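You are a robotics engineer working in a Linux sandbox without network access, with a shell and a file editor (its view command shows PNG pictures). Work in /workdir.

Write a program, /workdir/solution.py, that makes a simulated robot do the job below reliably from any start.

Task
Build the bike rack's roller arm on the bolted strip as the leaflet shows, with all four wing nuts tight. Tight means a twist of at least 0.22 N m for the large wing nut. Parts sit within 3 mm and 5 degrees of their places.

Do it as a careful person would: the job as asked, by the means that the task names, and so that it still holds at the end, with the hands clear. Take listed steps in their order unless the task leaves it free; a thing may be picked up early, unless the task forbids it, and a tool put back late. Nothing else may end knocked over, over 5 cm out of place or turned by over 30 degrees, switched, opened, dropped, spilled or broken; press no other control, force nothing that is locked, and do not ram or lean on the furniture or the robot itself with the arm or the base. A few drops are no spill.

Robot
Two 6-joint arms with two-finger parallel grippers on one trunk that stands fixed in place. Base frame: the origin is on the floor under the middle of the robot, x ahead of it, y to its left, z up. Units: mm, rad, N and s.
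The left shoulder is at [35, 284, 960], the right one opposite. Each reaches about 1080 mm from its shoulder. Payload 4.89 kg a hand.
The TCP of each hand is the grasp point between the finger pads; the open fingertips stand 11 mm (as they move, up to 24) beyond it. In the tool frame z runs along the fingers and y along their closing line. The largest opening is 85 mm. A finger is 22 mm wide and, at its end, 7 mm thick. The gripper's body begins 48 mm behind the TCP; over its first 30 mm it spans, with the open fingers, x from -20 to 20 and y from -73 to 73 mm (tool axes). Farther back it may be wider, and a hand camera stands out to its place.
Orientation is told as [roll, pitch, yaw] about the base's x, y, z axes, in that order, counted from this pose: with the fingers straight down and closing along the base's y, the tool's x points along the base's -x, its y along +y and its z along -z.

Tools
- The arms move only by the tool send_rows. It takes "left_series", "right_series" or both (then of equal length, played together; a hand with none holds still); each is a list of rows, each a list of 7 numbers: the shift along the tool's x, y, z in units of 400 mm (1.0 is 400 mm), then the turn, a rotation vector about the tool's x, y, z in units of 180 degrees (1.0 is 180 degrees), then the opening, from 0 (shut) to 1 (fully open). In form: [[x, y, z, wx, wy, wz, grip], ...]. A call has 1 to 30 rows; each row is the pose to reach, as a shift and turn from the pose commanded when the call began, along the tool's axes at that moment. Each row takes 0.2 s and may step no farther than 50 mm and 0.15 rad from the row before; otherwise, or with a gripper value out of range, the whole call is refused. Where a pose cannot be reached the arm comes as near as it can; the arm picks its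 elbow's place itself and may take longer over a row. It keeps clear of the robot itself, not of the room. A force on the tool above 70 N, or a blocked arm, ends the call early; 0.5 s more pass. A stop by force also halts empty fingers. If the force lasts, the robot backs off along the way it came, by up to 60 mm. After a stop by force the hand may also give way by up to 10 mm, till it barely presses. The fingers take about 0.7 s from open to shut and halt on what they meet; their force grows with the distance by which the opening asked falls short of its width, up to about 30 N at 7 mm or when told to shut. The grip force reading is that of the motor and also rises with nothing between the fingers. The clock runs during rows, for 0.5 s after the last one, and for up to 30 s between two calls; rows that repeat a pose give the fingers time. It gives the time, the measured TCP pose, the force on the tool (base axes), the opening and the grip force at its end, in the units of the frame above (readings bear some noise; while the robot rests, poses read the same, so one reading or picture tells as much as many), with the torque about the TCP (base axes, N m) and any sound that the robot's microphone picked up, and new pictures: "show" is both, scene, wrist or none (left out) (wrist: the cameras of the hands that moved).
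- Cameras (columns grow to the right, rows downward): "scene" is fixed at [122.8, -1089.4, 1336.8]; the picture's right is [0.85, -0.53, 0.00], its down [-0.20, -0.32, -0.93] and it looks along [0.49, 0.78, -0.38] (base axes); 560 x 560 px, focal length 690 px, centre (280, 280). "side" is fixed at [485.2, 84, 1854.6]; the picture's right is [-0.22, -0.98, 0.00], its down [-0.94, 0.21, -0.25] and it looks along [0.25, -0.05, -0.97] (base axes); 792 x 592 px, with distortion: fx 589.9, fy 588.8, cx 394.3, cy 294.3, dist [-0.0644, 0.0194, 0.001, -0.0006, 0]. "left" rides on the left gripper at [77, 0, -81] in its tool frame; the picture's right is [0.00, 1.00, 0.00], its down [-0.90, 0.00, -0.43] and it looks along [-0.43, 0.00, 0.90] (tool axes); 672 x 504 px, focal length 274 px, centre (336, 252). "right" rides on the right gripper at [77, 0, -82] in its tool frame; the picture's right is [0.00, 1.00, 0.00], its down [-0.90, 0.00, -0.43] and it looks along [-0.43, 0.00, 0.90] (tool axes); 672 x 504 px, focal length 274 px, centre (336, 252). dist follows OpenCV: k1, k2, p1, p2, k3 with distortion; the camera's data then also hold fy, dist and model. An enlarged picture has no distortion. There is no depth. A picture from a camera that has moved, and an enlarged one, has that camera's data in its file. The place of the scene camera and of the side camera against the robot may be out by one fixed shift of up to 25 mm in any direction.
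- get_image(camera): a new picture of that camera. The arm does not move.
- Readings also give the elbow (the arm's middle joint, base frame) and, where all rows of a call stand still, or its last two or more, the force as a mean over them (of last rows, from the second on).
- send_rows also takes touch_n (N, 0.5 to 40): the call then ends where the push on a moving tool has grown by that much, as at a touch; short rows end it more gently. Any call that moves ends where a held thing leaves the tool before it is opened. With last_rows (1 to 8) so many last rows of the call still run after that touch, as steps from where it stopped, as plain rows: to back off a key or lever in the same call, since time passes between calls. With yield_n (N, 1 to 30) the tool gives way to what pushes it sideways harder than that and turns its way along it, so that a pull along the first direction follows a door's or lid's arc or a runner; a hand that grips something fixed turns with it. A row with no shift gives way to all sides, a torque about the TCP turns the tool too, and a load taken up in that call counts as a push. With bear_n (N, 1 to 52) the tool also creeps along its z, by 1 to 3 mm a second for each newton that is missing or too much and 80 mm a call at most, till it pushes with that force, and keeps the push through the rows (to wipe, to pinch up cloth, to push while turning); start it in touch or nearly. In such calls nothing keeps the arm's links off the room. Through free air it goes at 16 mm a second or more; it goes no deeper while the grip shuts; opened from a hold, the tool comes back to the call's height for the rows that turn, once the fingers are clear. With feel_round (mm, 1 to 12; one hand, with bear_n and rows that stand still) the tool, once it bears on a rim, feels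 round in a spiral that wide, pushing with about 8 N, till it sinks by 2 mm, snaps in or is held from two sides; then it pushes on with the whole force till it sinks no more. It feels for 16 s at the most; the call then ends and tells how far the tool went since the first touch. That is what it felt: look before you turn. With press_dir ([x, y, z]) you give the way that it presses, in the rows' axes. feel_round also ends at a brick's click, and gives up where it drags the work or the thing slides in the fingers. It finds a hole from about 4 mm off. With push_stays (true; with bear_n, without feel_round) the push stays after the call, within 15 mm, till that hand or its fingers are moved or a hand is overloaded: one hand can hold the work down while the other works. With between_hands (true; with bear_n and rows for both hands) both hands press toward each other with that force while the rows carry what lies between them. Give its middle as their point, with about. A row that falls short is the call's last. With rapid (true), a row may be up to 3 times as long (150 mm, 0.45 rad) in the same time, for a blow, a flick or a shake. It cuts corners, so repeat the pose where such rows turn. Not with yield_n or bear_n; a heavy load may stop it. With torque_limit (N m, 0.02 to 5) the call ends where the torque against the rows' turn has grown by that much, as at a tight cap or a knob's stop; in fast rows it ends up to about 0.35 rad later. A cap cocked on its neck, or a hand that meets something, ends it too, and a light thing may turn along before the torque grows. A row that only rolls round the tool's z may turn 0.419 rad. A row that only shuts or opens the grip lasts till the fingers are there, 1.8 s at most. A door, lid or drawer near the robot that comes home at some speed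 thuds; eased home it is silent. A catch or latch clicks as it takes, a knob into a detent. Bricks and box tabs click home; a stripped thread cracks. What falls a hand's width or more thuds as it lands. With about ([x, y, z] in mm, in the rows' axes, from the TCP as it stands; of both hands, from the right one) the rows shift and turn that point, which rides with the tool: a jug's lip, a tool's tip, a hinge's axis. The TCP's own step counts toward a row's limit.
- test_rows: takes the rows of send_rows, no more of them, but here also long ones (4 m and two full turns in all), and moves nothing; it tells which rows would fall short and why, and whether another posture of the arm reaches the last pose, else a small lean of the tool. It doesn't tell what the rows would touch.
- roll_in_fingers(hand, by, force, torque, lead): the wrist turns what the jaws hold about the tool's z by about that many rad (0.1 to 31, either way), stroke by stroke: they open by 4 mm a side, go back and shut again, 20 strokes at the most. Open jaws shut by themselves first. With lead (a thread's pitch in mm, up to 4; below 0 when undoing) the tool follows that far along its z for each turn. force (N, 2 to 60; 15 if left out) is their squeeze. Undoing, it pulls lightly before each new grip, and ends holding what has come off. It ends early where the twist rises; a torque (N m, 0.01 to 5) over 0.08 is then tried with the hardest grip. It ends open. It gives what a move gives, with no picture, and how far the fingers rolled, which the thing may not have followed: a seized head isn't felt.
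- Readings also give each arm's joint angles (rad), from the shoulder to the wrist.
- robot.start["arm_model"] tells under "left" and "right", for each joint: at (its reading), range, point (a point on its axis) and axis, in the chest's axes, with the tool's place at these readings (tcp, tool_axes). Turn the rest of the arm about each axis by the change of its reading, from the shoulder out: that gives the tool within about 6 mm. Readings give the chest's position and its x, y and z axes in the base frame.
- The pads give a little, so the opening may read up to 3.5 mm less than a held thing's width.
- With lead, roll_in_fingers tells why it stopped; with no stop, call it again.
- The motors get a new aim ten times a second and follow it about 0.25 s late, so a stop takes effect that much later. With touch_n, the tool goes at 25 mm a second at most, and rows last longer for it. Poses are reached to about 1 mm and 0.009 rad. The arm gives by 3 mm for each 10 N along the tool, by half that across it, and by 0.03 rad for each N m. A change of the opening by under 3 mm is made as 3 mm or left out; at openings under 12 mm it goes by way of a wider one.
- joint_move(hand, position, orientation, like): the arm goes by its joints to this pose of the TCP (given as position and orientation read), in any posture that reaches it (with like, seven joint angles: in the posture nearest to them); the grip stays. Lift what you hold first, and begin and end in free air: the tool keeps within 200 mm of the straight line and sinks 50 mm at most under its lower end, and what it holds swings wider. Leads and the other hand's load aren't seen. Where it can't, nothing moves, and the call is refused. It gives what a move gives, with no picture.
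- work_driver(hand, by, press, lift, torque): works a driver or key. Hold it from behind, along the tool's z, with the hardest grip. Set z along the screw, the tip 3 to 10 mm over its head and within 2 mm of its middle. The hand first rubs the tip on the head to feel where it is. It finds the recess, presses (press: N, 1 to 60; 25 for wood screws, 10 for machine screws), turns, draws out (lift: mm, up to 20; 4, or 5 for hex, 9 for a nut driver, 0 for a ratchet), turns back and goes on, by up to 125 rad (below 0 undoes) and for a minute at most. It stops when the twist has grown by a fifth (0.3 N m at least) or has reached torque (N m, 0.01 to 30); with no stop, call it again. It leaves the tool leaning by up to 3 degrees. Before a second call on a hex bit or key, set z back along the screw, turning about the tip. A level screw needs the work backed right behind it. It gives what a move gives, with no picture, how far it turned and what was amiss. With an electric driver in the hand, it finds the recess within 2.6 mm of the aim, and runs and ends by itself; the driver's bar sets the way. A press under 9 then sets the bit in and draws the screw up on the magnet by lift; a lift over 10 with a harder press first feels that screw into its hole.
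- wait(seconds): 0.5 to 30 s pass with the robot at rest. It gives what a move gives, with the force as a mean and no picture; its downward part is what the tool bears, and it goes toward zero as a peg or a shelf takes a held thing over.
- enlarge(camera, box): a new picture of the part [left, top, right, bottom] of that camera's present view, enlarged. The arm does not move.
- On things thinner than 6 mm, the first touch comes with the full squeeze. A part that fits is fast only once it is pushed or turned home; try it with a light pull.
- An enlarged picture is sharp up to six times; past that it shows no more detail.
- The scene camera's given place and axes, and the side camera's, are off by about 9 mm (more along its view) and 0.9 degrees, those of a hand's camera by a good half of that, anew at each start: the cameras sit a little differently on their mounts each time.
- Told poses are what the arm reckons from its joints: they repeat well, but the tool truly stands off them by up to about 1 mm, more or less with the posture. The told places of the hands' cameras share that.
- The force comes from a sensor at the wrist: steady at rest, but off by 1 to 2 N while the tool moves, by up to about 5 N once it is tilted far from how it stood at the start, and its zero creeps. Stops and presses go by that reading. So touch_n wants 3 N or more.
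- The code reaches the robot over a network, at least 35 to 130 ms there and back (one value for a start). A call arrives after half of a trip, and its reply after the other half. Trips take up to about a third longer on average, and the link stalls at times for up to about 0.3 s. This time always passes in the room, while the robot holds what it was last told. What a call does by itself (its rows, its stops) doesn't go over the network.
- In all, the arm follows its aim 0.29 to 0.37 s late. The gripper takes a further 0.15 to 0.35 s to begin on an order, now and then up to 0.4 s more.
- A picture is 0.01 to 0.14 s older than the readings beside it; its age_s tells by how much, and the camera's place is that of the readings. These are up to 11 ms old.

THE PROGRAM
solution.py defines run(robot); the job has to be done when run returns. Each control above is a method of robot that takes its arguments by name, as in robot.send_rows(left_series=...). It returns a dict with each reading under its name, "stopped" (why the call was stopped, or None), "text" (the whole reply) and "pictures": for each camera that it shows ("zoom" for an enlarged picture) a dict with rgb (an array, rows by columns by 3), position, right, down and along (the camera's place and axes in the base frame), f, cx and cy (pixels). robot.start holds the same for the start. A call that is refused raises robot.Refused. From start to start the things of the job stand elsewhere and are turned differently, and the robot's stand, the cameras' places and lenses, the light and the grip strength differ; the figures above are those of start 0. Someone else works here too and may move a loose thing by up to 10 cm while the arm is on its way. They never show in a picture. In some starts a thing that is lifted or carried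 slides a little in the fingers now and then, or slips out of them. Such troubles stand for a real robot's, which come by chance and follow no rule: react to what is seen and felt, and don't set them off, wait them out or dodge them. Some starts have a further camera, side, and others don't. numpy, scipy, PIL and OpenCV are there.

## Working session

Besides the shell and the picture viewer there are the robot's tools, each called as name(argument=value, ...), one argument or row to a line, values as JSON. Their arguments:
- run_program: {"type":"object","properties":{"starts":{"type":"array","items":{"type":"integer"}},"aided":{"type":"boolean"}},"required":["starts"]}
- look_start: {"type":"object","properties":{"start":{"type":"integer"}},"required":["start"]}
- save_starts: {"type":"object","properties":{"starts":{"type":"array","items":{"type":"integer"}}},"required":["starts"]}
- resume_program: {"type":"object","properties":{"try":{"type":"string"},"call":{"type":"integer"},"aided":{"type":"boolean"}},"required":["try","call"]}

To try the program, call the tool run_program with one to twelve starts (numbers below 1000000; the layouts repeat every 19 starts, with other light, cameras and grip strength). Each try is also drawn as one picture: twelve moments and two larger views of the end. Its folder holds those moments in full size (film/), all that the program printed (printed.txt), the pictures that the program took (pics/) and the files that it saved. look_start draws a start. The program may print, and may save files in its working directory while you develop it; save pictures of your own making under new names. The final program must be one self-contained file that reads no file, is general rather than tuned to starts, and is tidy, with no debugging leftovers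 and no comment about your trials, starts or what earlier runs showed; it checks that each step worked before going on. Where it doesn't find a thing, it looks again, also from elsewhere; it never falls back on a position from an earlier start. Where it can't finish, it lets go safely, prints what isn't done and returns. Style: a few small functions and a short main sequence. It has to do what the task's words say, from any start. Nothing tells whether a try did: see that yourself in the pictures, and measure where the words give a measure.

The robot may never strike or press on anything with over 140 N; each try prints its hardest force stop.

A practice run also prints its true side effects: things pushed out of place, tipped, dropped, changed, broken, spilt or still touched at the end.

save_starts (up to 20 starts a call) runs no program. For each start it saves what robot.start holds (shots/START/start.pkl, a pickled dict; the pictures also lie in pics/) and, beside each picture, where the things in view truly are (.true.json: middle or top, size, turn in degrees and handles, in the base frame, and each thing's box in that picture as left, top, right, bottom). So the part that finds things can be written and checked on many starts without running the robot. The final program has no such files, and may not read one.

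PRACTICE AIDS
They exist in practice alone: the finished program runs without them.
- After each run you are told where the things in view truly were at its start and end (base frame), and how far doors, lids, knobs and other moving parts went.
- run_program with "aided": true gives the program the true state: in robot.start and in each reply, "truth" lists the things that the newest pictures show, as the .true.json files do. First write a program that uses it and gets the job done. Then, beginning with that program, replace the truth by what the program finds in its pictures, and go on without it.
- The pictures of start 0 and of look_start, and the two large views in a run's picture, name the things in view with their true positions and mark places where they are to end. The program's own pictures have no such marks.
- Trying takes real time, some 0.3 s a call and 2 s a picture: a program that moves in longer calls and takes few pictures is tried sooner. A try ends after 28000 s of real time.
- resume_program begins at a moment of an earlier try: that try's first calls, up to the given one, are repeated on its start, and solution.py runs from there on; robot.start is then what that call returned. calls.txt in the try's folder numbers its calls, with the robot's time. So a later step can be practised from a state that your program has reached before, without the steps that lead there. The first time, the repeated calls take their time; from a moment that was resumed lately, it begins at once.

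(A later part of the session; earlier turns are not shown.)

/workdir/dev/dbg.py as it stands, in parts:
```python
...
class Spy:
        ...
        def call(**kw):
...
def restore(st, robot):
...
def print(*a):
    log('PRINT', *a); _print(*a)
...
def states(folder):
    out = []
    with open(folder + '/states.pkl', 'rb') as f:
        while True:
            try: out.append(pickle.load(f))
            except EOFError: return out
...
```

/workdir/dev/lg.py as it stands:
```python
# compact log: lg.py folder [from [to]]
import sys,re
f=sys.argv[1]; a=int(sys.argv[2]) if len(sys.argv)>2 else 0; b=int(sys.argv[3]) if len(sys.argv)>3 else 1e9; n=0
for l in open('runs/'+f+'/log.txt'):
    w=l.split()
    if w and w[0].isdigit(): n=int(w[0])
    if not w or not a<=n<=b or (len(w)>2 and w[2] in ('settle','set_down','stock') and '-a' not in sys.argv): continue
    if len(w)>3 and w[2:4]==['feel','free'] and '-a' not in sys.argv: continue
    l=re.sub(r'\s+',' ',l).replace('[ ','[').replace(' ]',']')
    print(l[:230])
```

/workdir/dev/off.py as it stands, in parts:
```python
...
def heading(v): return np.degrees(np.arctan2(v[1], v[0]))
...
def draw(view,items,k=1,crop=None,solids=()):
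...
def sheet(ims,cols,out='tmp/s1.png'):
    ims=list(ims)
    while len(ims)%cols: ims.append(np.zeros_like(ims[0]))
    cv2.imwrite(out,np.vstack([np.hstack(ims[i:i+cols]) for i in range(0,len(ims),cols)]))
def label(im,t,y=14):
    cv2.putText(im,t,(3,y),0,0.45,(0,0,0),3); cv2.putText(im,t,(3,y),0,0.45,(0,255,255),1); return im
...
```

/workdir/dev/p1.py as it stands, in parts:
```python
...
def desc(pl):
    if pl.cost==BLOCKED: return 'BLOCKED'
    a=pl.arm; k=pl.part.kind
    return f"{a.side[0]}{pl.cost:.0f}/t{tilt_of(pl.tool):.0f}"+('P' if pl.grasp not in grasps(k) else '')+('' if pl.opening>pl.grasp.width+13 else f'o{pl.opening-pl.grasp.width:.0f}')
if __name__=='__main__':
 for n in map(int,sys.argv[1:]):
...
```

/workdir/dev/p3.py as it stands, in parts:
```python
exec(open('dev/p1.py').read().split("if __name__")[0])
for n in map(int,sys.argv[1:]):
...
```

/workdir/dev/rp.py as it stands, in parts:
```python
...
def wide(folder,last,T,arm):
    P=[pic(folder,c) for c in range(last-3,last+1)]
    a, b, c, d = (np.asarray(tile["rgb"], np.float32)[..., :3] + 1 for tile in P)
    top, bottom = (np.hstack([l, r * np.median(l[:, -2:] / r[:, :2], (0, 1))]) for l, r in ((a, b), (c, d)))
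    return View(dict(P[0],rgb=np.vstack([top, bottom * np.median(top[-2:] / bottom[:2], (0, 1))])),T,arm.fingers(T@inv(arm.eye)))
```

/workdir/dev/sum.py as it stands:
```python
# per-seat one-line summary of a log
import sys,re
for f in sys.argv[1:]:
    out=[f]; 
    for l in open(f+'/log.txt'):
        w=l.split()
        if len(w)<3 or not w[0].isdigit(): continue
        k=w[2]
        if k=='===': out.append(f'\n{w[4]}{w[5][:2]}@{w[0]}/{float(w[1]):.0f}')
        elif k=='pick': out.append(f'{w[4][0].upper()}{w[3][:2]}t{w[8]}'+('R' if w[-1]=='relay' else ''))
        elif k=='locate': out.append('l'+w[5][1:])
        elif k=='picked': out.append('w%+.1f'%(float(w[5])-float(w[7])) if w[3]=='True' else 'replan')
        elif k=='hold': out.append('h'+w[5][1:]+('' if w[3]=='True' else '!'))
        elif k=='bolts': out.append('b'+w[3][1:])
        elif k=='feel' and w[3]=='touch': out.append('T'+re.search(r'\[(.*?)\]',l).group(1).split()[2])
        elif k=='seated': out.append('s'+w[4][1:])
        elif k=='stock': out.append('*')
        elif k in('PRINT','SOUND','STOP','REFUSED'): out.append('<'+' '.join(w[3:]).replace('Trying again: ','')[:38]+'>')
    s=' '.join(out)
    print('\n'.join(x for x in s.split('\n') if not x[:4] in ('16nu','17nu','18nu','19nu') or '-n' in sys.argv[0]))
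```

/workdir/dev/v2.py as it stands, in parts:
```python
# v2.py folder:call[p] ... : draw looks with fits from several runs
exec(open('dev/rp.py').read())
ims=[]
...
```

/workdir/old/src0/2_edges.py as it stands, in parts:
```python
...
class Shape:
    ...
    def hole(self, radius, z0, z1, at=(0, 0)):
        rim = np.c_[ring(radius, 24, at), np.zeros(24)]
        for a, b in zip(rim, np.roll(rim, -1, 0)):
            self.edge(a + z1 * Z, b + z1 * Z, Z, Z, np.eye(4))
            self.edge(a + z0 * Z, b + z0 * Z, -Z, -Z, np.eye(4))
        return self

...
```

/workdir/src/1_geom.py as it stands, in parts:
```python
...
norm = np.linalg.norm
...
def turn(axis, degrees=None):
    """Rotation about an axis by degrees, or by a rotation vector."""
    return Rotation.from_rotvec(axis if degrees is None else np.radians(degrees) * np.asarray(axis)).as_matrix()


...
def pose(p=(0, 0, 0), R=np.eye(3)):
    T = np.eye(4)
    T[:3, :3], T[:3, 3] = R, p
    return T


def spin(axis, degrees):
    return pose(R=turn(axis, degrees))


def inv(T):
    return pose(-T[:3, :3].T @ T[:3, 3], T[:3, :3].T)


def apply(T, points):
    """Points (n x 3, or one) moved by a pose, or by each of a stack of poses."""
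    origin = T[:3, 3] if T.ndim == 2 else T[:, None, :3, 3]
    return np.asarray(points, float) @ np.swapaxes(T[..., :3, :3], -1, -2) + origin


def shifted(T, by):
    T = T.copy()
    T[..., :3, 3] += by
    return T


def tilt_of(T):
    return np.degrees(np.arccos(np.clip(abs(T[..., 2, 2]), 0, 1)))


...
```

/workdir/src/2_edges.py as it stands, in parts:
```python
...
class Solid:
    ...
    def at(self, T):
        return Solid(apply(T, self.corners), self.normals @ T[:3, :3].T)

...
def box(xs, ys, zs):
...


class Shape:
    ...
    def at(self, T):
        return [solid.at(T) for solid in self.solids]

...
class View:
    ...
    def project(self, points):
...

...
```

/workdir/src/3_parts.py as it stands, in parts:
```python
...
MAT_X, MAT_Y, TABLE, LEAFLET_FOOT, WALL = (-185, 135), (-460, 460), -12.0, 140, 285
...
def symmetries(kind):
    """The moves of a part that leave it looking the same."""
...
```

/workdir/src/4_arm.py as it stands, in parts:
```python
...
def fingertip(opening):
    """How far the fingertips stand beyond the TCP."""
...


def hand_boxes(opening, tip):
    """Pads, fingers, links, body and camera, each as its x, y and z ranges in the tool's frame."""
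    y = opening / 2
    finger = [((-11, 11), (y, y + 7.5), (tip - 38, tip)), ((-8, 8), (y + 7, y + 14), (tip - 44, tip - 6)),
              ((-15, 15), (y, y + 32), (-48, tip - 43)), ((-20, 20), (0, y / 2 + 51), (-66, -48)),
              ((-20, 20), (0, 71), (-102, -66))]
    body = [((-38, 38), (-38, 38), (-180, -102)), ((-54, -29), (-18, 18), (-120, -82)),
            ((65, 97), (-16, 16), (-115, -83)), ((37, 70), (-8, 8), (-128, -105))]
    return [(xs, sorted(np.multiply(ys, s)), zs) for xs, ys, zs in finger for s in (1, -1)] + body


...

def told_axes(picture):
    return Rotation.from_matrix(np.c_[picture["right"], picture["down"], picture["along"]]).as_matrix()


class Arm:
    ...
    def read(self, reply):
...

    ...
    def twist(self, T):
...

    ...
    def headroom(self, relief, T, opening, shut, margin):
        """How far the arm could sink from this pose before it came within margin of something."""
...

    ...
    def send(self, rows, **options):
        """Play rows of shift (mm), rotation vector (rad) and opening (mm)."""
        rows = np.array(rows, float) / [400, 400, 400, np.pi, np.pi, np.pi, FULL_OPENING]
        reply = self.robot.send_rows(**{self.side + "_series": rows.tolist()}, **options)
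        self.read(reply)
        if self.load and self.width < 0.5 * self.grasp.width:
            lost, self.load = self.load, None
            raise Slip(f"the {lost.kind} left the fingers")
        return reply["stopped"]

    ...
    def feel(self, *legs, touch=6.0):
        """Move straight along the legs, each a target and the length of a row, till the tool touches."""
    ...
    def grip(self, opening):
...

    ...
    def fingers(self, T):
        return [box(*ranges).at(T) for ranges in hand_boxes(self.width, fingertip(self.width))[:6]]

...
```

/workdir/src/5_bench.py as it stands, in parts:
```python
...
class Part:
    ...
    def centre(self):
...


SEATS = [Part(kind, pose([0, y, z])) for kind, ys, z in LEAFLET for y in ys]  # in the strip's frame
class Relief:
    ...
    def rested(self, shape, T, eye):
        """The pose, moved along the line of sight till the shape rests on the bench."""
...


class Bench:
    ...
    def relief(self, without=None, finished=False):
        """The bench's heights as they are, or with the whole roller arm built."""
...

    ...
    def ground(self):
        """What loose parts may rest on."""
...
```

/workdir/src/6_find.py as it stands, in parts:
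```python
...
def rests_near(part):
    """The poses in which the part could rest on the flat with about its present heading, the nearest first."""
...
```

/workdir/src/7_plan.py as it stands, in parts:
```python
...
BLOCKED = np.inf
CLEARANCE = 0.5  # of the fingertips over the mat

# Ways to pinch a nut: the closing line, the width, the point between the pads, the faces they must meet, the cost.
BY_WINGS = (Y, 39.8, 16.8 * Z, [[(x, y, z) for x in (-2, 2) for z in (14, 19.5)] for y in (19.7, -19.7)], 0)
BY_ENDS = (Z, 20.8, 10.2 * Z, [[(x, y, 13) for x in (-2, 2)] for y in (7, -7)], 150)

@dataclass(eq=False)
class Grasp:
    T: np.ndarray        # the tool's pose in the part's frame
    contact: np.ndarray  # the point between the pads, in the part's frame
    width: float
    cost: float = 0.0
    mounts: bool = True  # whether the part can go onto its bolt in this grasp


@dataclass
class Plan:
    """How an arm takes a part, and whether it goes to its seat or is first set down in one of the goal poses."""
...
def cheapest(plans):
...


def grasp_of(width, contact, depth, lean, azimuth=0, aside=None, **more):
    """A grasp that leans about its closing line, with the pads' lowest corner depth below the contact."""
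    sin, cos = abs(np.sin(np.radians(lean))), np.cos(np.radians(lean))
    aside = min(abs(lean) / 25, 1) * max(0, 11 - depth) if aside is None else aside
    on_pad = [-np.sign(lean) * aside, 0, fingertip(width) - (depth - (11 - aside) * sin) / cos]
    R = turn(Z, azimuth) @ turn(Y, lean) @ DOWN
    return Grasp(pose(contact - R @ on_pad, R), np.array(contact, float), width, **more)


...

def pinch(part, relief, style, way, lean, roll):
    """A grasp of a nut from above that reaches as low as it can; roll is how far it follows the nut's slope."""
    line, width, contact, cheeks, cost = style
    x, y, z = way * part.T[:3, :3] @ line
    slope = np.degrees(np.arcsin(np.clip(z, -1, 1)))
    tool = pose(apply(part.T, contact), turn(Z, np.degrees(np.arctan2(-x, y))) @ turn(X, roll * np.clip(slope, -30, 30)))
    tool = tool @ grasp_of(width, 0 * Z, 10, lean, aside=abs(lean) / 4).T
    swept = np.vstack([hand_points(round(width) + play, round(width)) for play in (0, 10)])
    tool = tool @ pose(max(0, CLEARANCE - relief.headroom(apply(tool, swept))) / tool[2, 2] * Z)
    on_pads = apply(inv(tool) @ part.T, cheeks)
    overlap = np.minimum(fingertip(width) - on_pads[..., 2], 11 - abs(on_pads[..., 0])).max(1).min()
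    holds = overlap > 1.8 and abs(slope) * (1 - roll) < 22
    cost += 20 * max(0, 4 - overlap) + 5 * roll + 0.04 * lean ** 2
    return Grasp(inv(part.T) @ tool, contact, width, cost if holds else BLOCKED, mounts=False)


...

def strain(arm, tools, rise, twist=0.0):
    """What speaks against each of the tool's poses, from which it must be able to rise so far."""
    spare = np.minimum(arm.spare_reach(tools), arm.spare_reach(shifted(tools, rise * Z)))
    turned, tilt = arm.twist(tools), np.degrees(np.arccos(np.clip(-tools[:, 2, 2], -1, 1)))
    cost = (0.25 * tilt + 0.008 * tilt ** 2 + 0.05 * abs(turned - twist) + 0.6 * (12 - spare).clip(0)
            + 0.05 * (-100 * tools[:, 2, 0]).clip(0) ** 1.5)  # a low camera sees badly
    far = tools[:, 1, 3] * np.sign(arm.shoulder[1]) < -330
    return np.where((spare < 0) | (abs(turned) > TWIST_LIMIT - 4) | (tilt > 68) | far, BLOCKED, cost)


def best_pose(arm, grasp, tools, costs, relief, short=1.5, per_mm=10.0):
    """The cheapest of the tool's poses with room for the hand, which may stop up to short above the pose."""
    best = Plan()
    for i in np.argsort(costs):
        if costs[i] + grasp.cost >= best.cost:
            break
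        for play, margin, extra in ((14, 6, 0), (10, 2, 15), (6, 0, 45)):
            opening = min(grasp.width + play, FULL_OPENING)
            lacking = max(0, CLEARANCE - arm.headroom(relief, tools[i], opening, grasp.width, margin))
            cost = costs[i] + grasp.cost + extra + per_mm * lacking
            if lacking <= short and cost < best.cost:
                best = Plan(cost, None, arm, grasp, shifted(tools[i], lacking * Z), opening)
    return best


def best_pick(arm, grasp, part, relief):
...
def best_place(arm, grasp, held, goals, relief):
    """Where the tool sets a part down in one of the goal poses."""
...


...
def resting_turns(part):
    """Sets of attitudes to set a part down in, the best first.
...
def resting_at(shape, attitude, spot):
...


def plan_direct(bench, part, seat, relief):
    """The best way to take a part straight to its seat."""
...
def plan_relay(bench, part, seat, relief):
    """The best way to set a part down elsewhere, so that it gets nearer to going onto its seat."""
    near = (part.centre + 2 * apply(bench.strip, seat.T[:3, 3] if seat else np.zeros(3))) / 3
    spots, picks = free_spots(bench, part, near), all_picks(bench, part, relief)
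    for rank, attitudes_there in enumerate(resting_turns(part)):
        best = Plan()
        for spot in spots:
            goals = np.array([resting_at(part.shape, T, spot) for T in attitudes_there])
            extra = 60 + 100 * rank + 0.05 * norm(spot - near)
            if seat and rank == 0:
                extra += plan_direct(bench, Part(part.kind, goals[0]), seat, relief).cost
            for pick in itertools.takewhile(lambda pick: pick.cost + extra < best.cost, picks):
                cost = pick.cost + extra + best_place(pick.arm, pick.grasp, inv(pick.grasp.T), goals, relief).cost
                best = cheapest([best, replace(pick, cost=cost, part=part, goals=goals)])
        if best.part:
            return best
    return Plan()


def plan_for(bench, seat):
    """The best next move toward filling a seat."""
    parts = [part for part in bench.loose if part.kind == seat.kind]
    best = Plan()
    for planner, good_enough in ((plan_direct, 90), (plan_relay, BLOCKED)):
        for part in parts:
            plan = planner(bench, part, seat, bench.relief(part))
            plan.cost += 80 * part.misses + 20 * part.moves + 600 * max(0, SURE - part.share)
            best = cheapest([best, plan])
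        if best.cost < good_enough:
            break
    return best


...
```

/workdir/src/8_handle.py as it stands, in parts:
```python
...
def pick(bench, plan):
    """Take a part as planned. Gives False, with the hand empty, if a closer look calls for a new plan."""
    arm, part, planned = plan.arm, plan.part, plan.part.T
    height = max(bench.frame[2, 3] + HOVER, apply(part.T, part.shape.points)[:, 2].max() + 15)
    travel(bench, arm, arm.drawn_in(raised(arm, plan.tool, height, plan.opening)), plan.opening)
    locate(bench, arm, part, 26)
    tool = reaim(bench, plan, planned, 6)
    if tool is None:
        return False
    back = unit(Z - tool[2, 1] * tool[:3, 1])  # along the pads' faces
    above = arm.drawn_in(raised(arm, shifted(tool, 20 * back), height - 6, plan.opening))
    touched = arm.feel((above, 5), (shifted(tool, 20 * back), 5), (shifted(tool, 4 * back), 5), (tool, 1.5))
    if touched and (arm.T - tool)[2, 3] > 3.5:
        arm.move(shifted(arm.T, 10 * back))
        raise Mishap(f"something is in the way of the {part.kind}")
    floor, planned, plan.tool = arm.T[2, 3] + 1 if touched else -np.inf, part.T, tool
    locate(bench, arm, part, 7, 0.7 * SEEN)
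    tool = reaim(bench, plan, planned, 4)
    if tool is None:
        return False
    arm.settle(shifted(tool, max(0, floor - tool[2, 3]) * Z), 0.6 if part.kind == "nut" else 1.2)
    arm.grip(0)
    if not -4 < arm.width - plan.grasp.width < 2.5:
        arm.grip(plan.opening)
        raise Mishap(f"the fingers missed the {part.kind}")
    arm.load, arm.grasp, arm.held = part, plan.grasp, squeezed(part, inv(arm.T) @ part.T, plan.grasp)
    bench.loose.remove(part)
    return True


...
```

```bash
cd /workdir && python3 - <<'EOF'
import re
def sub(f,a,b):
    s=open(f).read(); assert s.count(a)==1,(f,a,s.count(a)); open(f,'w').write(s.replace(a,b))
def between(f,a,b,new):
    s=open(f).read(); i=s.index(a); j=s.index(b,i); open(f,'w').write(s[:i]+new+s[j:])
f='src/4_arm.py'
between(f,'def hand_boxes(','def told_axes','''def hand_boxes(opening):
    """Pads, fingers, links, body and camera, each as its x, y and z ranges in the tool's frame."""
    y, tip = opening / 2, fingertip(opening)
    finger = [((-11, 11), (y, y + 7.5), (tip - 38, tip)), ((-8, 8), (y + 7, y + 14), (tip - 44, tip - 6)),
              ((-15, 15), (y, y + 32), (-48, tip - 43)), ((-20, 20), (0, y / 2 + 51), (-66, -48)),
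              ((-20, 20), (0, 71), (-102, -66))]
    body = [((-38, 38), (-38, 38), (-180, -102)), ((-54, -29), (-18, 18), (-120, -82)),
            ((65, 97), (-16, 16), (-115, -83)), ((37, 70), (-8, 8), (-128, -105))]
    return [(xs, sorted(np.multiply(ys, s)), zs) for xs, ys, zs in finger for s in (1, -1)] + body


@lru_cache(64)
def hand_points(opening, shut):
    """Points all over the hand as it shuts from one opening to the other."""
    points = []
    for ranges in hand_boxes(opening) + hand_boxes(shut)[:2]:
        grid = np.stack(np.meshgrid(*(np.linspace(a, b, int((b - a) / 10) + 2) for a, b in ranges)), -1).reshape(-1, 3)
        points.append(grid[((grid == grid.min(0)) | (grid == grid.max(0))).any(1)])
    return np.vstack(points)


''')
sub(f,'hand_boxes(self.width, fingertip(self.width))[:6]','hand_boxes(self.width)[:6]')
sub(f,'''        if self.load and self.width < 0.5 * self.grasp.width:''','''        if self.load and (self.width < 0.5 * self.grasp.width or "left the tool" in (reply["stopped"] or "")):''')
f='src/7_plan.py'
sub(f,'''    mounts: bool = True  # whether the part can go onto its bolt in this grasp
''','''    mounts: bool = True  # whether the part can go onto its bolt in this grasp
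    lands: bool = False  # whether a fingertip must touch down to reach the part
''')
between(f,'def pinch(','def strain','''def pinch(part, relief, style, way, lean, aside, lag):
    """A grasp of a nut from above that reaches as low as it can and follows the nut's slope to within lag."""
    line, width, contact, cheeks, cost = style
    x, y, z = way * part.T[:3, :3] @ line
    slope = np.degrees(np.arcsin(np.clip(z, -1, 1)))
    roll = np.clip(slope - np.clip(slope, -lag, lag), -40, 40)
    tool = pose(apply(part.T, contact), turn(Z, np.degrees(np.arctan2(-x, y))) @ turn(X, roll))
    tool = tool @ grasp_of(width, 0 * Z, 10, lean).T @ pose(aside * X)
    lacking = max(0, CLEARANCE - relief.headroom(apply(tool, hand_points(round(width) + 10, round(width)))))
    tool = tool @ pose(lacking / tool[2, 2] * Z)
    on_pads = apply(inv(tool) @ part.T, cheeks)
    overlap = np.minimum(fingertip(width) - on_pads[..., 2], 11 - abs(on_pads[..., 0])).max(1).min()
    cost += 8 * max(0, 4 - overlap) ** 2 + 10 * max(0, abs(slope - roll) - 4) + 0.04 * lean ** 2 + abs(aside)
    holds = overlap > 0 and abs(slope - roll) < 22
    return Grasp(inv(part.T) @ tool, contact, width, cost if holds else BLOCKED, False, lacking > 0 and overlap < 4)


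def pinches(part, relief):
    """Grasps that serve to move a nut however it lies: across the tips of its wings, or else along its hole."""
    styles = [(BY_WINGS, lean) for lean in (0, -12, 12, -24, 24)] + [(BY_ENDS, 0)]
    return [min((pinch(part, relief, style, way, lean, aside, lag) for aside in (0, -4, 4, -8, 8) for lag in (4, 8, 13, 20)),
                key=lambda grasp: grasp.cost)
            for style, lean in styles * (part.kind == "nut") for way in (1, -1)]


''')
sub(f,'''    aside = min(abs(lean) / 25, 1) * max(0, 11 - depth) if aside is None else aside
''','''    aside = min(abs(lean) / 25, 1) * max(0, 11 - depth)
''')
sub(f,'azimuth=0, aside=None, **more','azimuth=0, **more')
f='src/8_handle.py'
sub(f,'''    arm.grip(0)
    if not -4''','''    if plan.grasp.lands:
        arm.feel((shifted(tool, -4 * Z), 0.7), touch=4)
    arm.grip(0)
    if not -4''')
EOF
cat > dev/p4.py <<'EOF'
# relay plans for the nuts as last located in run 016 (or any run folder)
exec(open('dev/rp.py').read()); exec(open('dev/p1.py').read().split("class F")[1].split("if __name__")[0].replace(": pass","",1))
for f in sys.argv[1:]:
  S=states('runs/'+f); st=[s for s in S if s['tag']=='locate'][0]; bench=restore(st,None); t0=time.time()
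  bench.loose=[p for p in bench.loose if p.kind=='nut']; bench.mounted=SEATS[:-4]; B=bench.frame; print(f)
  for part in list(bench.loose):
    s='at %s r%.0f e%.0f h%.0f: '%(apply(inv(B),part.centre).round(),*np.degrees(np.arcsin(part.T[2,1:3])),heading(part.T[:3,2]))
    for k in range(3):
        rel=bench.relief(part); pl=plan_relay(bench,part,SEATS[-1],rel); s+=desc(pl)
        if not pl.part: break
        pc=best_place(pl.arm,pl.grasp,inv(pl.grasp.T),pl.goals,rel); T=pc.tool@inv(pl.grasp.T)
        s+=' w%.0f g%.0f%s roll%.0f>t%.0f n%.0f '%(pl.grasp.width,pl.grasp.cost,'L'*int(pl.grasp.lands),np.degrees(np.arcsin(pl.tool[2,1])),tilt_of(pc.tool),np.degrees(np.arccos(T[2,2])))
        T=rests_near(Part('nut',T))[0]; part.T=bench.ground.rested(part.shape,T,T[:3,3]+1000*Z)
        if T[2,2]>.9: break
    print('  ',s); bench.loose.remove(part)
  print('%.0fs'%(time.time()-t0))
EOF
OMP_NUM_THREADS=1 timeout 300 python3 dev/p4.py 016_start{0,7,11,13,14,17}
```

```text
016_start0
   at [-147. -429.    9.] r0 e0 h85: r142/t0P w40 g0 roll0>t66 n24 
   at [  53. -204.    8.] r1 e0 h-69: r146/t0P w40 g0 roll0>t66 n24 
   at [-160. -315.    8.] r1 e0 h-165: r139/t0P w40 g0 roll0>t66 n24 
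   at [ -64. -268.    8.] r-1 e-0 h77: r143/t0P w40 g0 roll-0>t66 n24 
1s
016_start7
   at [ -85. -416.    8.] r-0 e0 h13: r145/t0P w40 g0 roll-0>t66 n24 
   at [  37. -265.    8.] r0 e-0 h179: r140/t0P w40 g0 roll0>t66 n24 
   at [-196. -334.   -2.] r20 e0 h43: r165/t16P w40 g8L roll16>t66 n24 
   at [-127. -443.    8.] r-0 e-0 h163: r138/t0P w40 g0 roll-0>t66 n24 
1s
016_start11
   at [-148. -430.    9.] r-0 e-0 h87: r141/t0P w40 g0 roll0>t66 n24 
   at [-151. -267.    8.] r0 e2 h-175: r134/t0P w40 g0 roll-0>t64 n24 
   at [ 112. -310.    8.] r-0 e-1 h52: r145/t0P w40 g0 roll0>t67 n24 
   at [  10. -469.   -1.] r-21 e1 h-180: r198/t17Po6 w40 g5L roll17>t65 n24 
1s
016_start13
   at [-146. -358.    9.] r0 e-0 h139: r136/t0P w40 g0 roll-0>t66 n24 
   at [ -70. -362.    8.] r-18 e-1 h37: r263/t14P w40 g58L roll14>t67 n24 
   at [-153. -251.    8.] r-1 e1 h-121: r137/t0P w40 g0 roll-0>t65 n24 
   at [-196.  -82.   -0.] r0 e-62 h-172: r278/t12Po6 w40 g10 roll0>t50 n90 l138/t0P w40 g0 roll0>t66 n24 
2s
016_start14
   at [-158.  -51.    8.] r19 e-2 h173: r479/t16P w40 g171L roll-11>t56 n24 
   at [-108. -336.    8.] r2 e1 h-164: r138/t0P w40 g0 roll0>t65 n24 
   at [ -45. -360.    8.] r20 e-0 h28: r325/t16Po10 w40 g80L roll-16>t66 n24 
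   at [-145. -447.    8.] r17 e-0 h128: r192/t13P w40 g25L roll-13>t67 n24 
1s
016_start17
   at [-166. -315.    8.] r0 e0 h-67: r142/t0P w40 g0 roll-0>t66 n24 
   at [-147. -391.    8.] r-19 e1 h-38: r312/t15P w40 g82L roll15>t65 n24 
   at [-198. -113.   -3.] r-2 e-45 h145: r932/t25P w21 g364L roll-25>t20 n90 r141/t0P w40 g0 roll0>t66 n24 
   at [  11. -448.    8.] r-0 e1 h-38: r145/t0P w40 g0 roll0>t65 n24 
1s
```

```bash
cd /workdir && python3 dev/lg.py 016_start17 | grep -n -A8 "pick nut" | grep -B2 -A6 "\-19[0-9]" | head -30; python3 dev/lg.py 016_start13 | grep -B2 -A3 "at \[-19[0-9]" | head -20; ls runs/016_start17/film | head -3
```

```text
 85 196.7 === seat 0 nut 
 85 196.7 pick nut right cost 357 tilt 24 twist -15 open 54 grasp pinch relay 
 90 211.5 locate nut 26 0.69 d[-1.3 -0. 0.3] a[-1.9 3.2 -1.3] at [-196.9 -82.4 0.1] r2 e-59 
 92 216.3 locate nut 7 0.86 d[0.7 0. -0.3] a[2.4 -5.3 1.3] at [-196.3 -82.4 -0.2] r-0 e-64 
 96 222.3 shut 21.60 F [-6.5 -2. 11.6] 
 97 225.5 PRINT the fingers missed the nut 
 97 225.5 pick nut right cost 398 tilt 12 twist -12 open 46 grasp pinch relay 
 100 231.5 locate nut 26 0.75 d[-3.6 2.8 -5.6] a[8.4 32.2 -37.8] at [-199.9 -79.6 -5.8] r-2 e-32 
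 100 231.5 picked False w 46.00 of 39.80 
 100 231.5 NOPLAN 
 103 243.6 END 
00_0s.png
01_5s.png
02_43s.png
```

```bash
cd /workdir && python3 dev/lg.py 016_start17 | cut -c1-130 | grep -v "hold\|shut" | head -40; python3 dev/lg.py 016_start7 | cut -c1-130 | grep -B1 -A3 "at \[-19[0-9]" | head -14;  python3 dev/lg.py 016_start11 | cut -c1-130 | grep -B1 -A3 "\-46[0-9]\." | head
```

```text
 14 18.1 === seat 0 nut 
 14 18.1 pick nut right cost 146 tilt 0 twist 130 open 54 grasp pinch relay 
 17 49.1 locate nut 26 0.76 d[0.2 0.7 -0.1] a[7.5 -16.8 2.3] at [-165.7 -314.8 8.] r0 e0 
 17 49.1 picked False w 54.40 of 39.80 
 17 49.1 pick nut right cost 130 tilt 0 twist 132 open 54 grasp pinch relay 
 20 52.9 locate nut 26 0.76 d[0.1 0. -0.] a[0.2 0. -0.] at [-165.6 -314.8 8.] r0 e0 
 22 57.2 locate nut 7 0.18 d[0. 0. 0.] a[0. 0. 0.] at [-165.6 -314.8 8.] r0 e0 
 22 57.2 PRINT the nut is not where it was 
 22 57.2 === seat 0 nut 
 22 57.2 pick nut right cost 257 tilt 12 twist -12 open 54 grasp pinch relay 
 26 68.2 locate nut 26 0.73 d[1.8 3.4 0.2] a[-0.1 -0.2 1.6] at [-145.6 -387.6 8.] r-19 e1 
 28 72.7 locate nut 7 0.76 d[-0.1 0.1 0.6] a[0.6 0. 0.3] at [-145.7 -387.5 8.6] r-19 e1 
 30 75.6 picked True w 39.10 of 39.80 
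 36 89.9 locate nut 20 0.69 d[-4. 3.5 0.5] a[0.3 -1. -1.9] at [-66.4 -296.6 11.5] r1 e89 
 36 89.9 UPRIGHT 
 36 89.9 === seat 0 nut 
 36 89.9 NOPLAN 
 36 89.9 === seat 0 nut 
 36 89.9 pick nut right cost 133 tilt 0 twist 166 open 54 grasp pinch relay 
 40 101.0 locate nut 26 0.75 d[2.1 2.9 -0.3] a[-13.3 10.9 0.1] at [12.8 -445.2 8.1] r-17 e0 
 40 101.0 picked False w 53.70 of 39.80 
 40 101.0 pick nut right cost 148 tilt 0 twist 166 open 54 grasp pinch relay 
 43 104.8 locate nut 26 0.75 d[0.2 0.2 -0.1] a[-0.6 0.1 0.2] at [12.9 -445. 8.] r-18 e1 
 45 109.1 locate nut 7 0.71 d[-0.5 -0.6 0.3] a[0.6 -0.1 0.] at [12.4 -445.6 8.3] r-17 e0 
 48 113.8 picked True w 39.10 of 39.80 
 52 126.5 feel touch left [-0.4 0.5 4.8] F [1.4 0.7 3.6] 
 55 129.5 locate nut 20 0.65 d[3.9 5.1 -0.3] a[0.5 0.1 -3.2] at [-102.4 -119.4 10.7] r-0 e89 
 55 129.5 UPRIGHT 
 58 137.6 END 
 54 132.2 pick nut right cost 223 tilt 13 twist -135 open 54 grasp pinch relay 
 58 146.1 locate nut 26 0.55 d[-0.3 -0.5 -1.] a[0.3 0.1 -1.4] at [-196.3 -334.8 -2.6] r20 e0 
 60 155.5 locate nut 7 0.75 d[-0.3 -0. -0.8] a[2.8 -6.9 2.8] at [-196.6 -334.8 -3.5] r22 e7 
 62 159.3 shut 27.80 F [-0.1 -1.7 9.8] 
 63 161.4 PRINT the fingers missed the nut 
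 63 161.4 NOPLAN 
 61 140.0 pick nut right cost 215 tilt 14 twist 21 open 50 grasp pinch relay 
 64 147.6 locate nut 26 0.73 d[1. -0.3 -0.9] a[-0.1 -0.3 -1.9] at [10.7 -469.4 -1.9] r-21 e1 
 66 152.7 locate nut 7 0.73 d[0.1 -0. 0.4] a[0.7 0.6 -0.1] at [10.9 -469.4 -1.5] r-22 e1 
 68 155.7 shut 27.20 F [-0.7 3.6 11.6] 
 69 157.7 PRINT the fingers missed the nut 
 69 157.7 NOPLAN 
```

```bash
cd /workdir && cat > dev/v3.py <<'EOF'
# v3.py folder:call[,x,y] ... : crops of the wide survey view round given bench points
exec(open('dev/rp.py').read())
ims=[]
for a in sys.argv[1:]:
    f,xy=a.split(':'); x,y=map(float,xy.split(',')); folder='runs/'+f; S=states(folder)
    st=[s for s in S if s['tag']=='stock'][1]; b=restore([s for s in S if s['tag']=='locate'][0],None)
    v=wide(folder,st['call'],st['view'],b.arms[1]); p=min(b.loose,key=lambda p:norm(apply(inv(b.frame),p.centre)[:2]-(x,y)))
    uv=v.project(p.centre[None])[0]; k=3
    im=draw(v,[],k); im2=draw(v,[(p.shape,p.T)],k,solids=[box(MAT_X,MAT_Y,(TABLE,0)).at(b.frame)])
    ims+=[label(cv2.getRectSubPix(i,(400,300),tuple(map(float,uv*k))),a) for i in (im,im2)]
sheet(ims,4 if len(ims)>4 else 2)
EOF
OMP_NUM_THREADS=1 timeout 100 python3 dev/v3.py 016_start17:-198,-113 016_start13:-196,-82 016_start7:-196,-334 016_start11:10,-469
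```

```text
(no output)
```

View /workdir/tmp/s1.png

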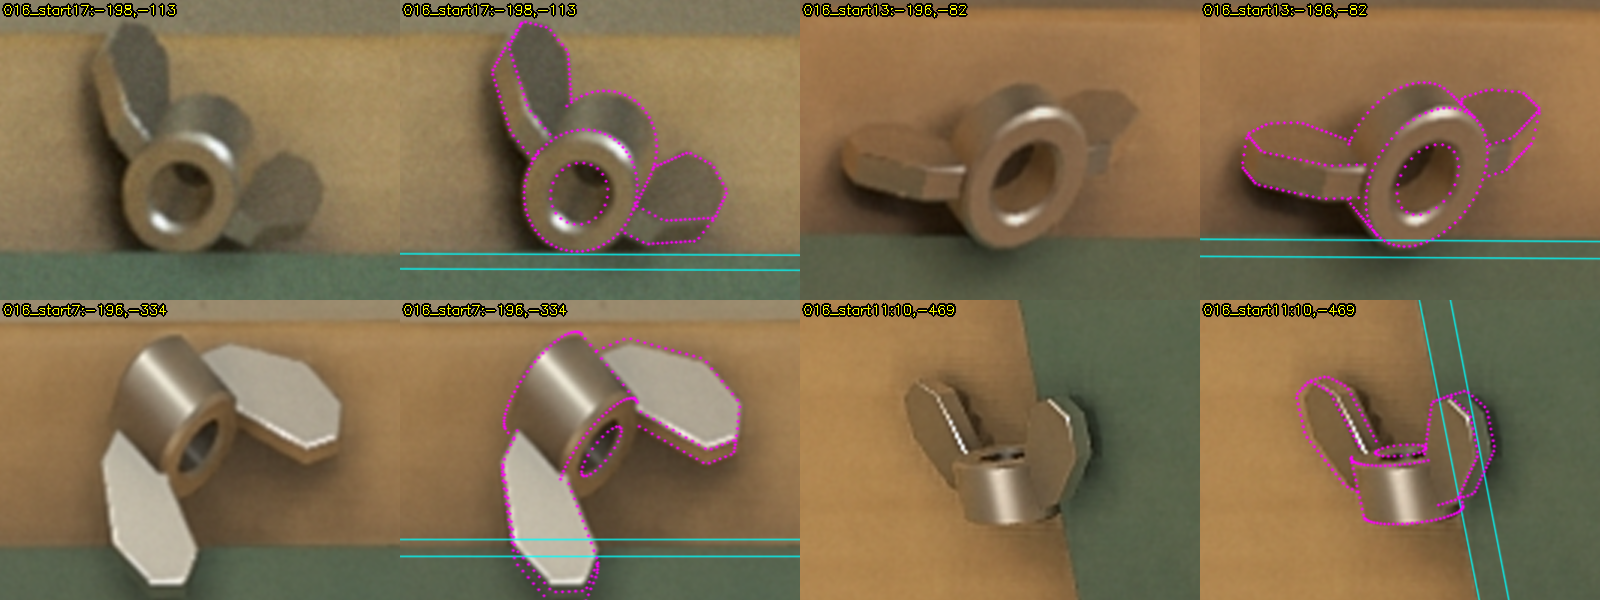

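```bash
cd /workdir && cat > dev/ed.py <<'EOF'
def sub(f,a,b):
    s=open(f).read(); assert s.count(a)==1,(f,a,s.count(a)); open(f,'w').write(s.replace(a,b))
def between(f,a,b,new):
    s=open(f).read(); i=s.index(a); j=s.index(b,i) if b else len(s); open(f,'w').write(s[:i]+new+s[j:])
EOF
python3 - <<'EOF'
exec(open('dev/ed.py').read())
f='src/7_plan.py'
between(f,'# Ways to pinch a nut','@dataclass(eq=False)\nclass Grasp','''WING_SPAN, WING_TIPS = 39.8, [[(x, y, z) for x in (-2, 2) for z in (14, 19.5)] for y in (19.7, -19.7)]


''')
between(f,'def pinch(','def strain','''def by_wings(part, relief, way, lean, aside, lag):
    """A grasp of a nut's wing tips that reaches as low as it can and follows their slope to within lag."""
    (x, y, z), contact = way * part.T[:3, 1], 16.8 * Z
    slope = np.degrees(np.arcsin(np.clip(z, -1, 1)))
    roll = np.clip(slope - np.clip(slope, -lag, lag), -40, 40)
    tool = pose(apply(part.T, contact), turn(Z, np.degrees(np.arctan2(-x, y))) @ turn(X, roll))
    tool = tool @ grasp_of(WING_SPAN, 0 * Z, 10, lean).T @ pose(aside * X)
    lacking = max(0, CLEARANCE - relief.headroom(apply(tool, hand_points(WING_SPAN + 10, WING_SPAN))))
    tool = tool @ pose(lacking / tool[2, 2] * Z)
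    on_pads = apply(inv(tool) @ part.T, WING_TIPS)
    overlap = np.minimum(fingertip(WING_SPAN) - on_pads[..., 2], 11 - abs(on_pads[..., 0])).max(1).min()
    shallow = max(0, 4 - overlap)
    cost = (3 + 20 * part.misses) * shallow ** 2 + 10 * max(0, abs(slope - roll) - 4) + 0.06 * lean ** 2 + abs(aside)
    holds = overlap > 0 and abs(slope - roll) < 14
    return Grasp(inv(part.T) @ tool, contact, WING_SPAN, cost if holds else BLOCKED, False, lacking * shallow > 0)


def by_ends(side, way, lag):
    """A grasp of the two ends of a nut's boss that stops short of its wings."""
    contact, tool = np.array([5.8, 0, 5.85]), pose((fingertip(11.7) - 2.5) * X, np.c_[-way * Y, way * Z, -X])
    return Grasp(side @ pose(contact) @ spin(Y, lag) @ tool, apply(side, contact), 11.7, 10 + 3 * abs(lag), False)


def pinches(part, relief):
    """Grasps that serve to move a nut however it lies."""
    if part.kind != "nut":
        return []
    tips = [min((by_wings(part, relief, way, lean, aside, lag) for aside in (0, -4, 4, -8, 8) for lag in (4, 8, 13)),
                key=lambda grasp: grasp.cost) for lean in (0, -12, 12, -24, 24) for way in (1, -1)]
    return tips + [by_ends(*choice) for choice in itertools.product(symmetries("nut"), (1, -1), (0, -12, 12))]


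''')
between(f,'''    for rank, attitudes_there in enumerate(resting_turns(part)):''','def plan_for','''    best = Plan()
    for (rank, attitudes_there), spot in itertools.product(enumerate(resting_turns(part)), spots):
        goals = np.array([resting_at(part.shape, T, spot) for T in attitudes_there])
        extra = 60 + rank * (170 + 150 * part.moves) + 0.05 * norm(spot - near)
        if seat and rank == 0:
            extra += plan_direct(bench, Part(part.kind, goals[0]), seat, relief).cost
        for pick in itertools.takewhile(lambda pick: pick.cost + extra < best.cost, picks):
            cost = pick.cost + extra + best_place(pick.arm, pick.grasp, inv(pick.grasp.T), goals, relief).cost
            best = cheapest([best, replace(pick, cost=cost, part=part, goals=goals)])
    return best


''')
EOF
OMP_NUM_THREADS=1 timeout 300 python3 dev/p4.py 016_start{7,11,13,14,17}
```

```text
016_start7
   at [ -85. -416.    8.] r-0 e0 h13: r145/t0P w40 g0 roll-0>t66 n24 
   at [  37. -265.    8.] r0 e-0 h179: r140/t0P w40 g0 roll0>t66 n24 
   at [-196. -334.   -2.] r20 e0 h43: r155/t16P w40 g3L roll16>t66 n24 
   at [-127. -443.    8.] r-0 e-0 h163: r138/t0P w40 g0 roll-0>t66 n24 
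1s
016_start11
   at [-148. -430.    9.] r-0 e-0 h87: r141/t0P w40 g0 roll0>t66 n24 
   at [-151. -267.    8.] r0 e2 h-175: r134/t0P w40 g0 roll-0>t64 n24 
   at [ 112. -310.    8.] r-0 e-1 h52: r145/t0P w40 g0 roll0>t67 n24 
   at [  10. -469.   -1.] r-21 e1 h-180: r192/t17Po6 w40 g2L roll17>t65 n24 
2s
016_start13
   at [-146. -358.    9.] r0 e-0 h139: r136/t0P w40 g0 roll-0>t66 n24 
   at [ -70. -362.    8.] r-18 e-1 h37: r191/t14P w40 g22L roll14>t67 n24 
   at [-153. -251.    8.] r-1 e1 h-121: r137/t0P w40 g0 roll-0>t65 n24 
   at [-196.  -82.   -0.] r0 e-62 h-172: r350/t0Po6 w40 g4 roll0>t62 n90 l138/t0P w40 g0 roll0>t66 n24 
2s
016_start14
   at [-158.  -51.    8.] r19 e-2 h173: r267/t19P w12 g10 roll-2>t0 n90 r141/t0P w40 g0 roll0>t66 n24 
   at [-108. -336.    8.] r2 e1 h-164: r138/t0P w40 g0 roll0>t65 n24 
   at [ -45. -360.    8.] r20 e-0 h28: r225/t16Po10 w40 g30L roll-16>t66 n24 
   at [-145. -447.    8.] r17 e-0 h128: r161/t13P w40 g9L roll-13>t67 n24 
2s
016_start17
   at [-166. -315.    8.] r0 e0 h-67: r142/t0P w40 g0 roll-0>t66 n24 
   at [-147. -391.    8.] r-19 e1 h-38: r210/t15P w40 g31L roll15>t65 n24 
   at [-198. -113.   -3.] r-2 e-45 h145: r286/t45P w12 g10 roll-45>t0 n90 r141/t0P w40 g0 roll0>t66 n24 
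   at [  11. -448.    8.] r-0 e1 h-38: r145/t0P w40 g0 roll0>t65 n24 
2s
```

```bash
cd /workdir && cat > dev/p5.py <<'EOF'
exec(open('dev/rp.py').read())
f,xy=sys.argv[1].split(':'); xy=np.array(xy.split(','),float)
S=states('runs/'+f); st=[s for s in S if s['tag']=='locate'][0]; bench=restore(st,None)
bench.loose=[p for p in bench.loose if p.kind=='nut']; bench.mounted=SEATS[:-4]; B=bench.frame
part=min(bench.loose,key=lambda p:norm(apply(inv(B),p.centre)[:2]-xy)); rel=bench.relief(part); arm=bench.arms[1]
for g in pinches(part,rel):
    T=part.T@g.T
    if T[2,2]<-0.3: print('w%.0f g%.0f tilt%.0f twist%.0f strain%.0f'%(g.width,g.cost,tilt_of(T),arm.twist(T),strain(arm,T[None],20)[0]),[round(float(arm.headroom(rel,T,g.width+p,g.width,m)),1) for p,m in((14,6),(10,2),(6,0))])
EOF
OMP_NUM_THREADS=1 python3 dev/p5.py 016_start13:-196,-82; OMP_NUM_THREADS=1 python3 dev/p5.py 016_start17:-196,-113 | tail -6
```

```text
w40 g4 tilt0 twist166 straininf [-11.5, -10.0, 0.5]
w40 g4 tilt0 twist-14 strain1 [-11.5, -10.0, 0.5]
w40 g13 tilt12 twist168 straininf [-11.5, -0.7, 0.5]
w40 g13 tilt12 twist-15 strain10 [-6.9, -6.9, 0.5]
w40 g13 tilt12 twist165 strain12 [-6.9, -6.9, 0.5]
w40 g13 tilt12 twist-12 strain5 [-11.5, -0.7, 0.5]
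w40 ginf tilt24 twist170 straininf [-0.4, -0.4, -0.4]
w40 g38 tilt24 twist-15 strain24 [-2.5, 0.5, 0.5]
w40 g38 tilt24 twist165 strain19 [-2.5, 0.5, 0.5]
w40 g39 tilt24 twist-10 strain11 [-11.5, -1.4, 0.5]
w12 g10 tilt62 twist79 strain50 [-5.8, -5.8, -5.8]
w12 g46 tilt50 twist76 strain36 [1.4, 2.8, 4.3]
w12 g10 tilt62 twist-101 strain51 [-5.8, -5.8, -5.8]
w12 g46 tilt50 twist-104 strain38 [1.4, 2.8, 4.3]
w12 g10 tilt45 twist52 strain30 [1.0, 2.2, 3.5]
w12 g46 tilt57 twist56 strain43 [-3.2, -1.7, -0.1]
w12 g46 tilt33 twist52 strain20 [4.2, 5.1, 6.1]
w12 g10 tilt45 twist-128 strain34 [1.0, 2.2, 3.5]
w12 g46 tilt57 twist-124 strain46 [-3.2, -1.7, -0.1]
w12 g46 tilt33 twist-128 strain23 [4.2, 5.1, 6.1]
```

```bash
cd /workdir && for s in 0 1 5 9; do grep seated runs/015_start$s/log.txt | sed -e 's/  */ /g' | awk '{printf "%s ", $5}'; echo; done; python3 dev/sum.py runs/015_start0 | cut -c1-200
```

```text
0.80 0.91 0.64 0.11 0.85 0.94 0.15 0.78 0.55 0.81 0.86 0.81 0.85 0.81 0.79 0.82 
0.72 0.89 0.65 0.70 0.81 0.87 0.80 0.80 0.64 0.87 0.87 0.86 0.87 0.84 0.81 0.81 
0.83 0.83 0.67 0.73 0.86 0.84 0.84 0.80 0.56 0.89 0.88 0.90 0.78 0.83 0.82 0.81 
0.83 0.88 0.65 0.67 0.83 0.85 0.75 0.75 0.50 0.83 0.85 0.85 0.83 0.80 0.82 0.80 
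runs/015_start0 * * 
0fl@14/19 Rnut0R l.58 replan Rnut0R l.59 replan Rnut0R l.58 l.15 <the nut is not where it was.> * * * * * * * Rnut0R l.83 l.82 w-0.8 h.61! h.74 T2.2 l.83 Rnut0R l.90 l.84 w+0.7 h.79 T3.9 l.61 Rnut47R 
1fl@133/297 Lflt12 l.83 l.83 w-0.4 h.88 b.89 T84.6 s.91 
2ro@147/329 Lrot0 l.61 l.61 w-0.8 h.77 b.80 s.64 
3ro@164/363 Rrot1 l.72 l.65 w+0.3 h.65 b.77 T76.5 s.11 <not seen on its seat> 
4fl@182/402 Lflt0 l.74 l.79 w+0.0 h.83 b.77 s.85 
5fl@199/437 Lflt14 l.87 l.79 w+0.0 h.92 b.82 s.94 
6sp@215/468 Lspt0 l.84 l.81 w-0.4 h.86 b.85 T63.9 s.15 <not seen on its seat> 
7sp@231/499 Rspt0 l.78 l.81 w-0.4 h.80 b.85 s.78 
8fo@247/538 Lfot1 l.76 l.78 w+0.0 h.76 b.38 h.77 b.39 h.78 b.38 h.78 b.38 <the fork could not be lined up with it> h.73 T4.1 l.74 * Lfot1 l.74 l.78 w+0.0 h.78 b.37 h.76 b.36 h.76 b.33 h.78 b.38 <the f
9sp@413/849 Rspt0 l.85 l.78 w-0.4 <the spacer left the fingers.> * * * Rspt0 l.81 l.82 w-0.4 h.84 b.84 s.81 
10sp@454/928 Rspt0R l.67 replan Lspt45 l.66 l.84 w-0.4 h.81 b.92 s.86 
11co@476/978 Rcot11 l.95 l.85 w+1.2 h.73 b.61 s.81 
12wa@495/1027 Rwat15 l.85 l.84 w-0.3 h.72 b.84 s.85 
13wa@511/1058 Rwat0 l.74 l.83 w-0.3 h.75 b.64 s.81 
14wa@527/1088 Rwat1 l.74 l.84 w-0.7 h.73 b.62 s.79 
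15wa@543/1115 Rwat1 l.87 l.77 w-1.1 h.74 b.27 h.76 b.28 h.76 b.66 s.82 
```

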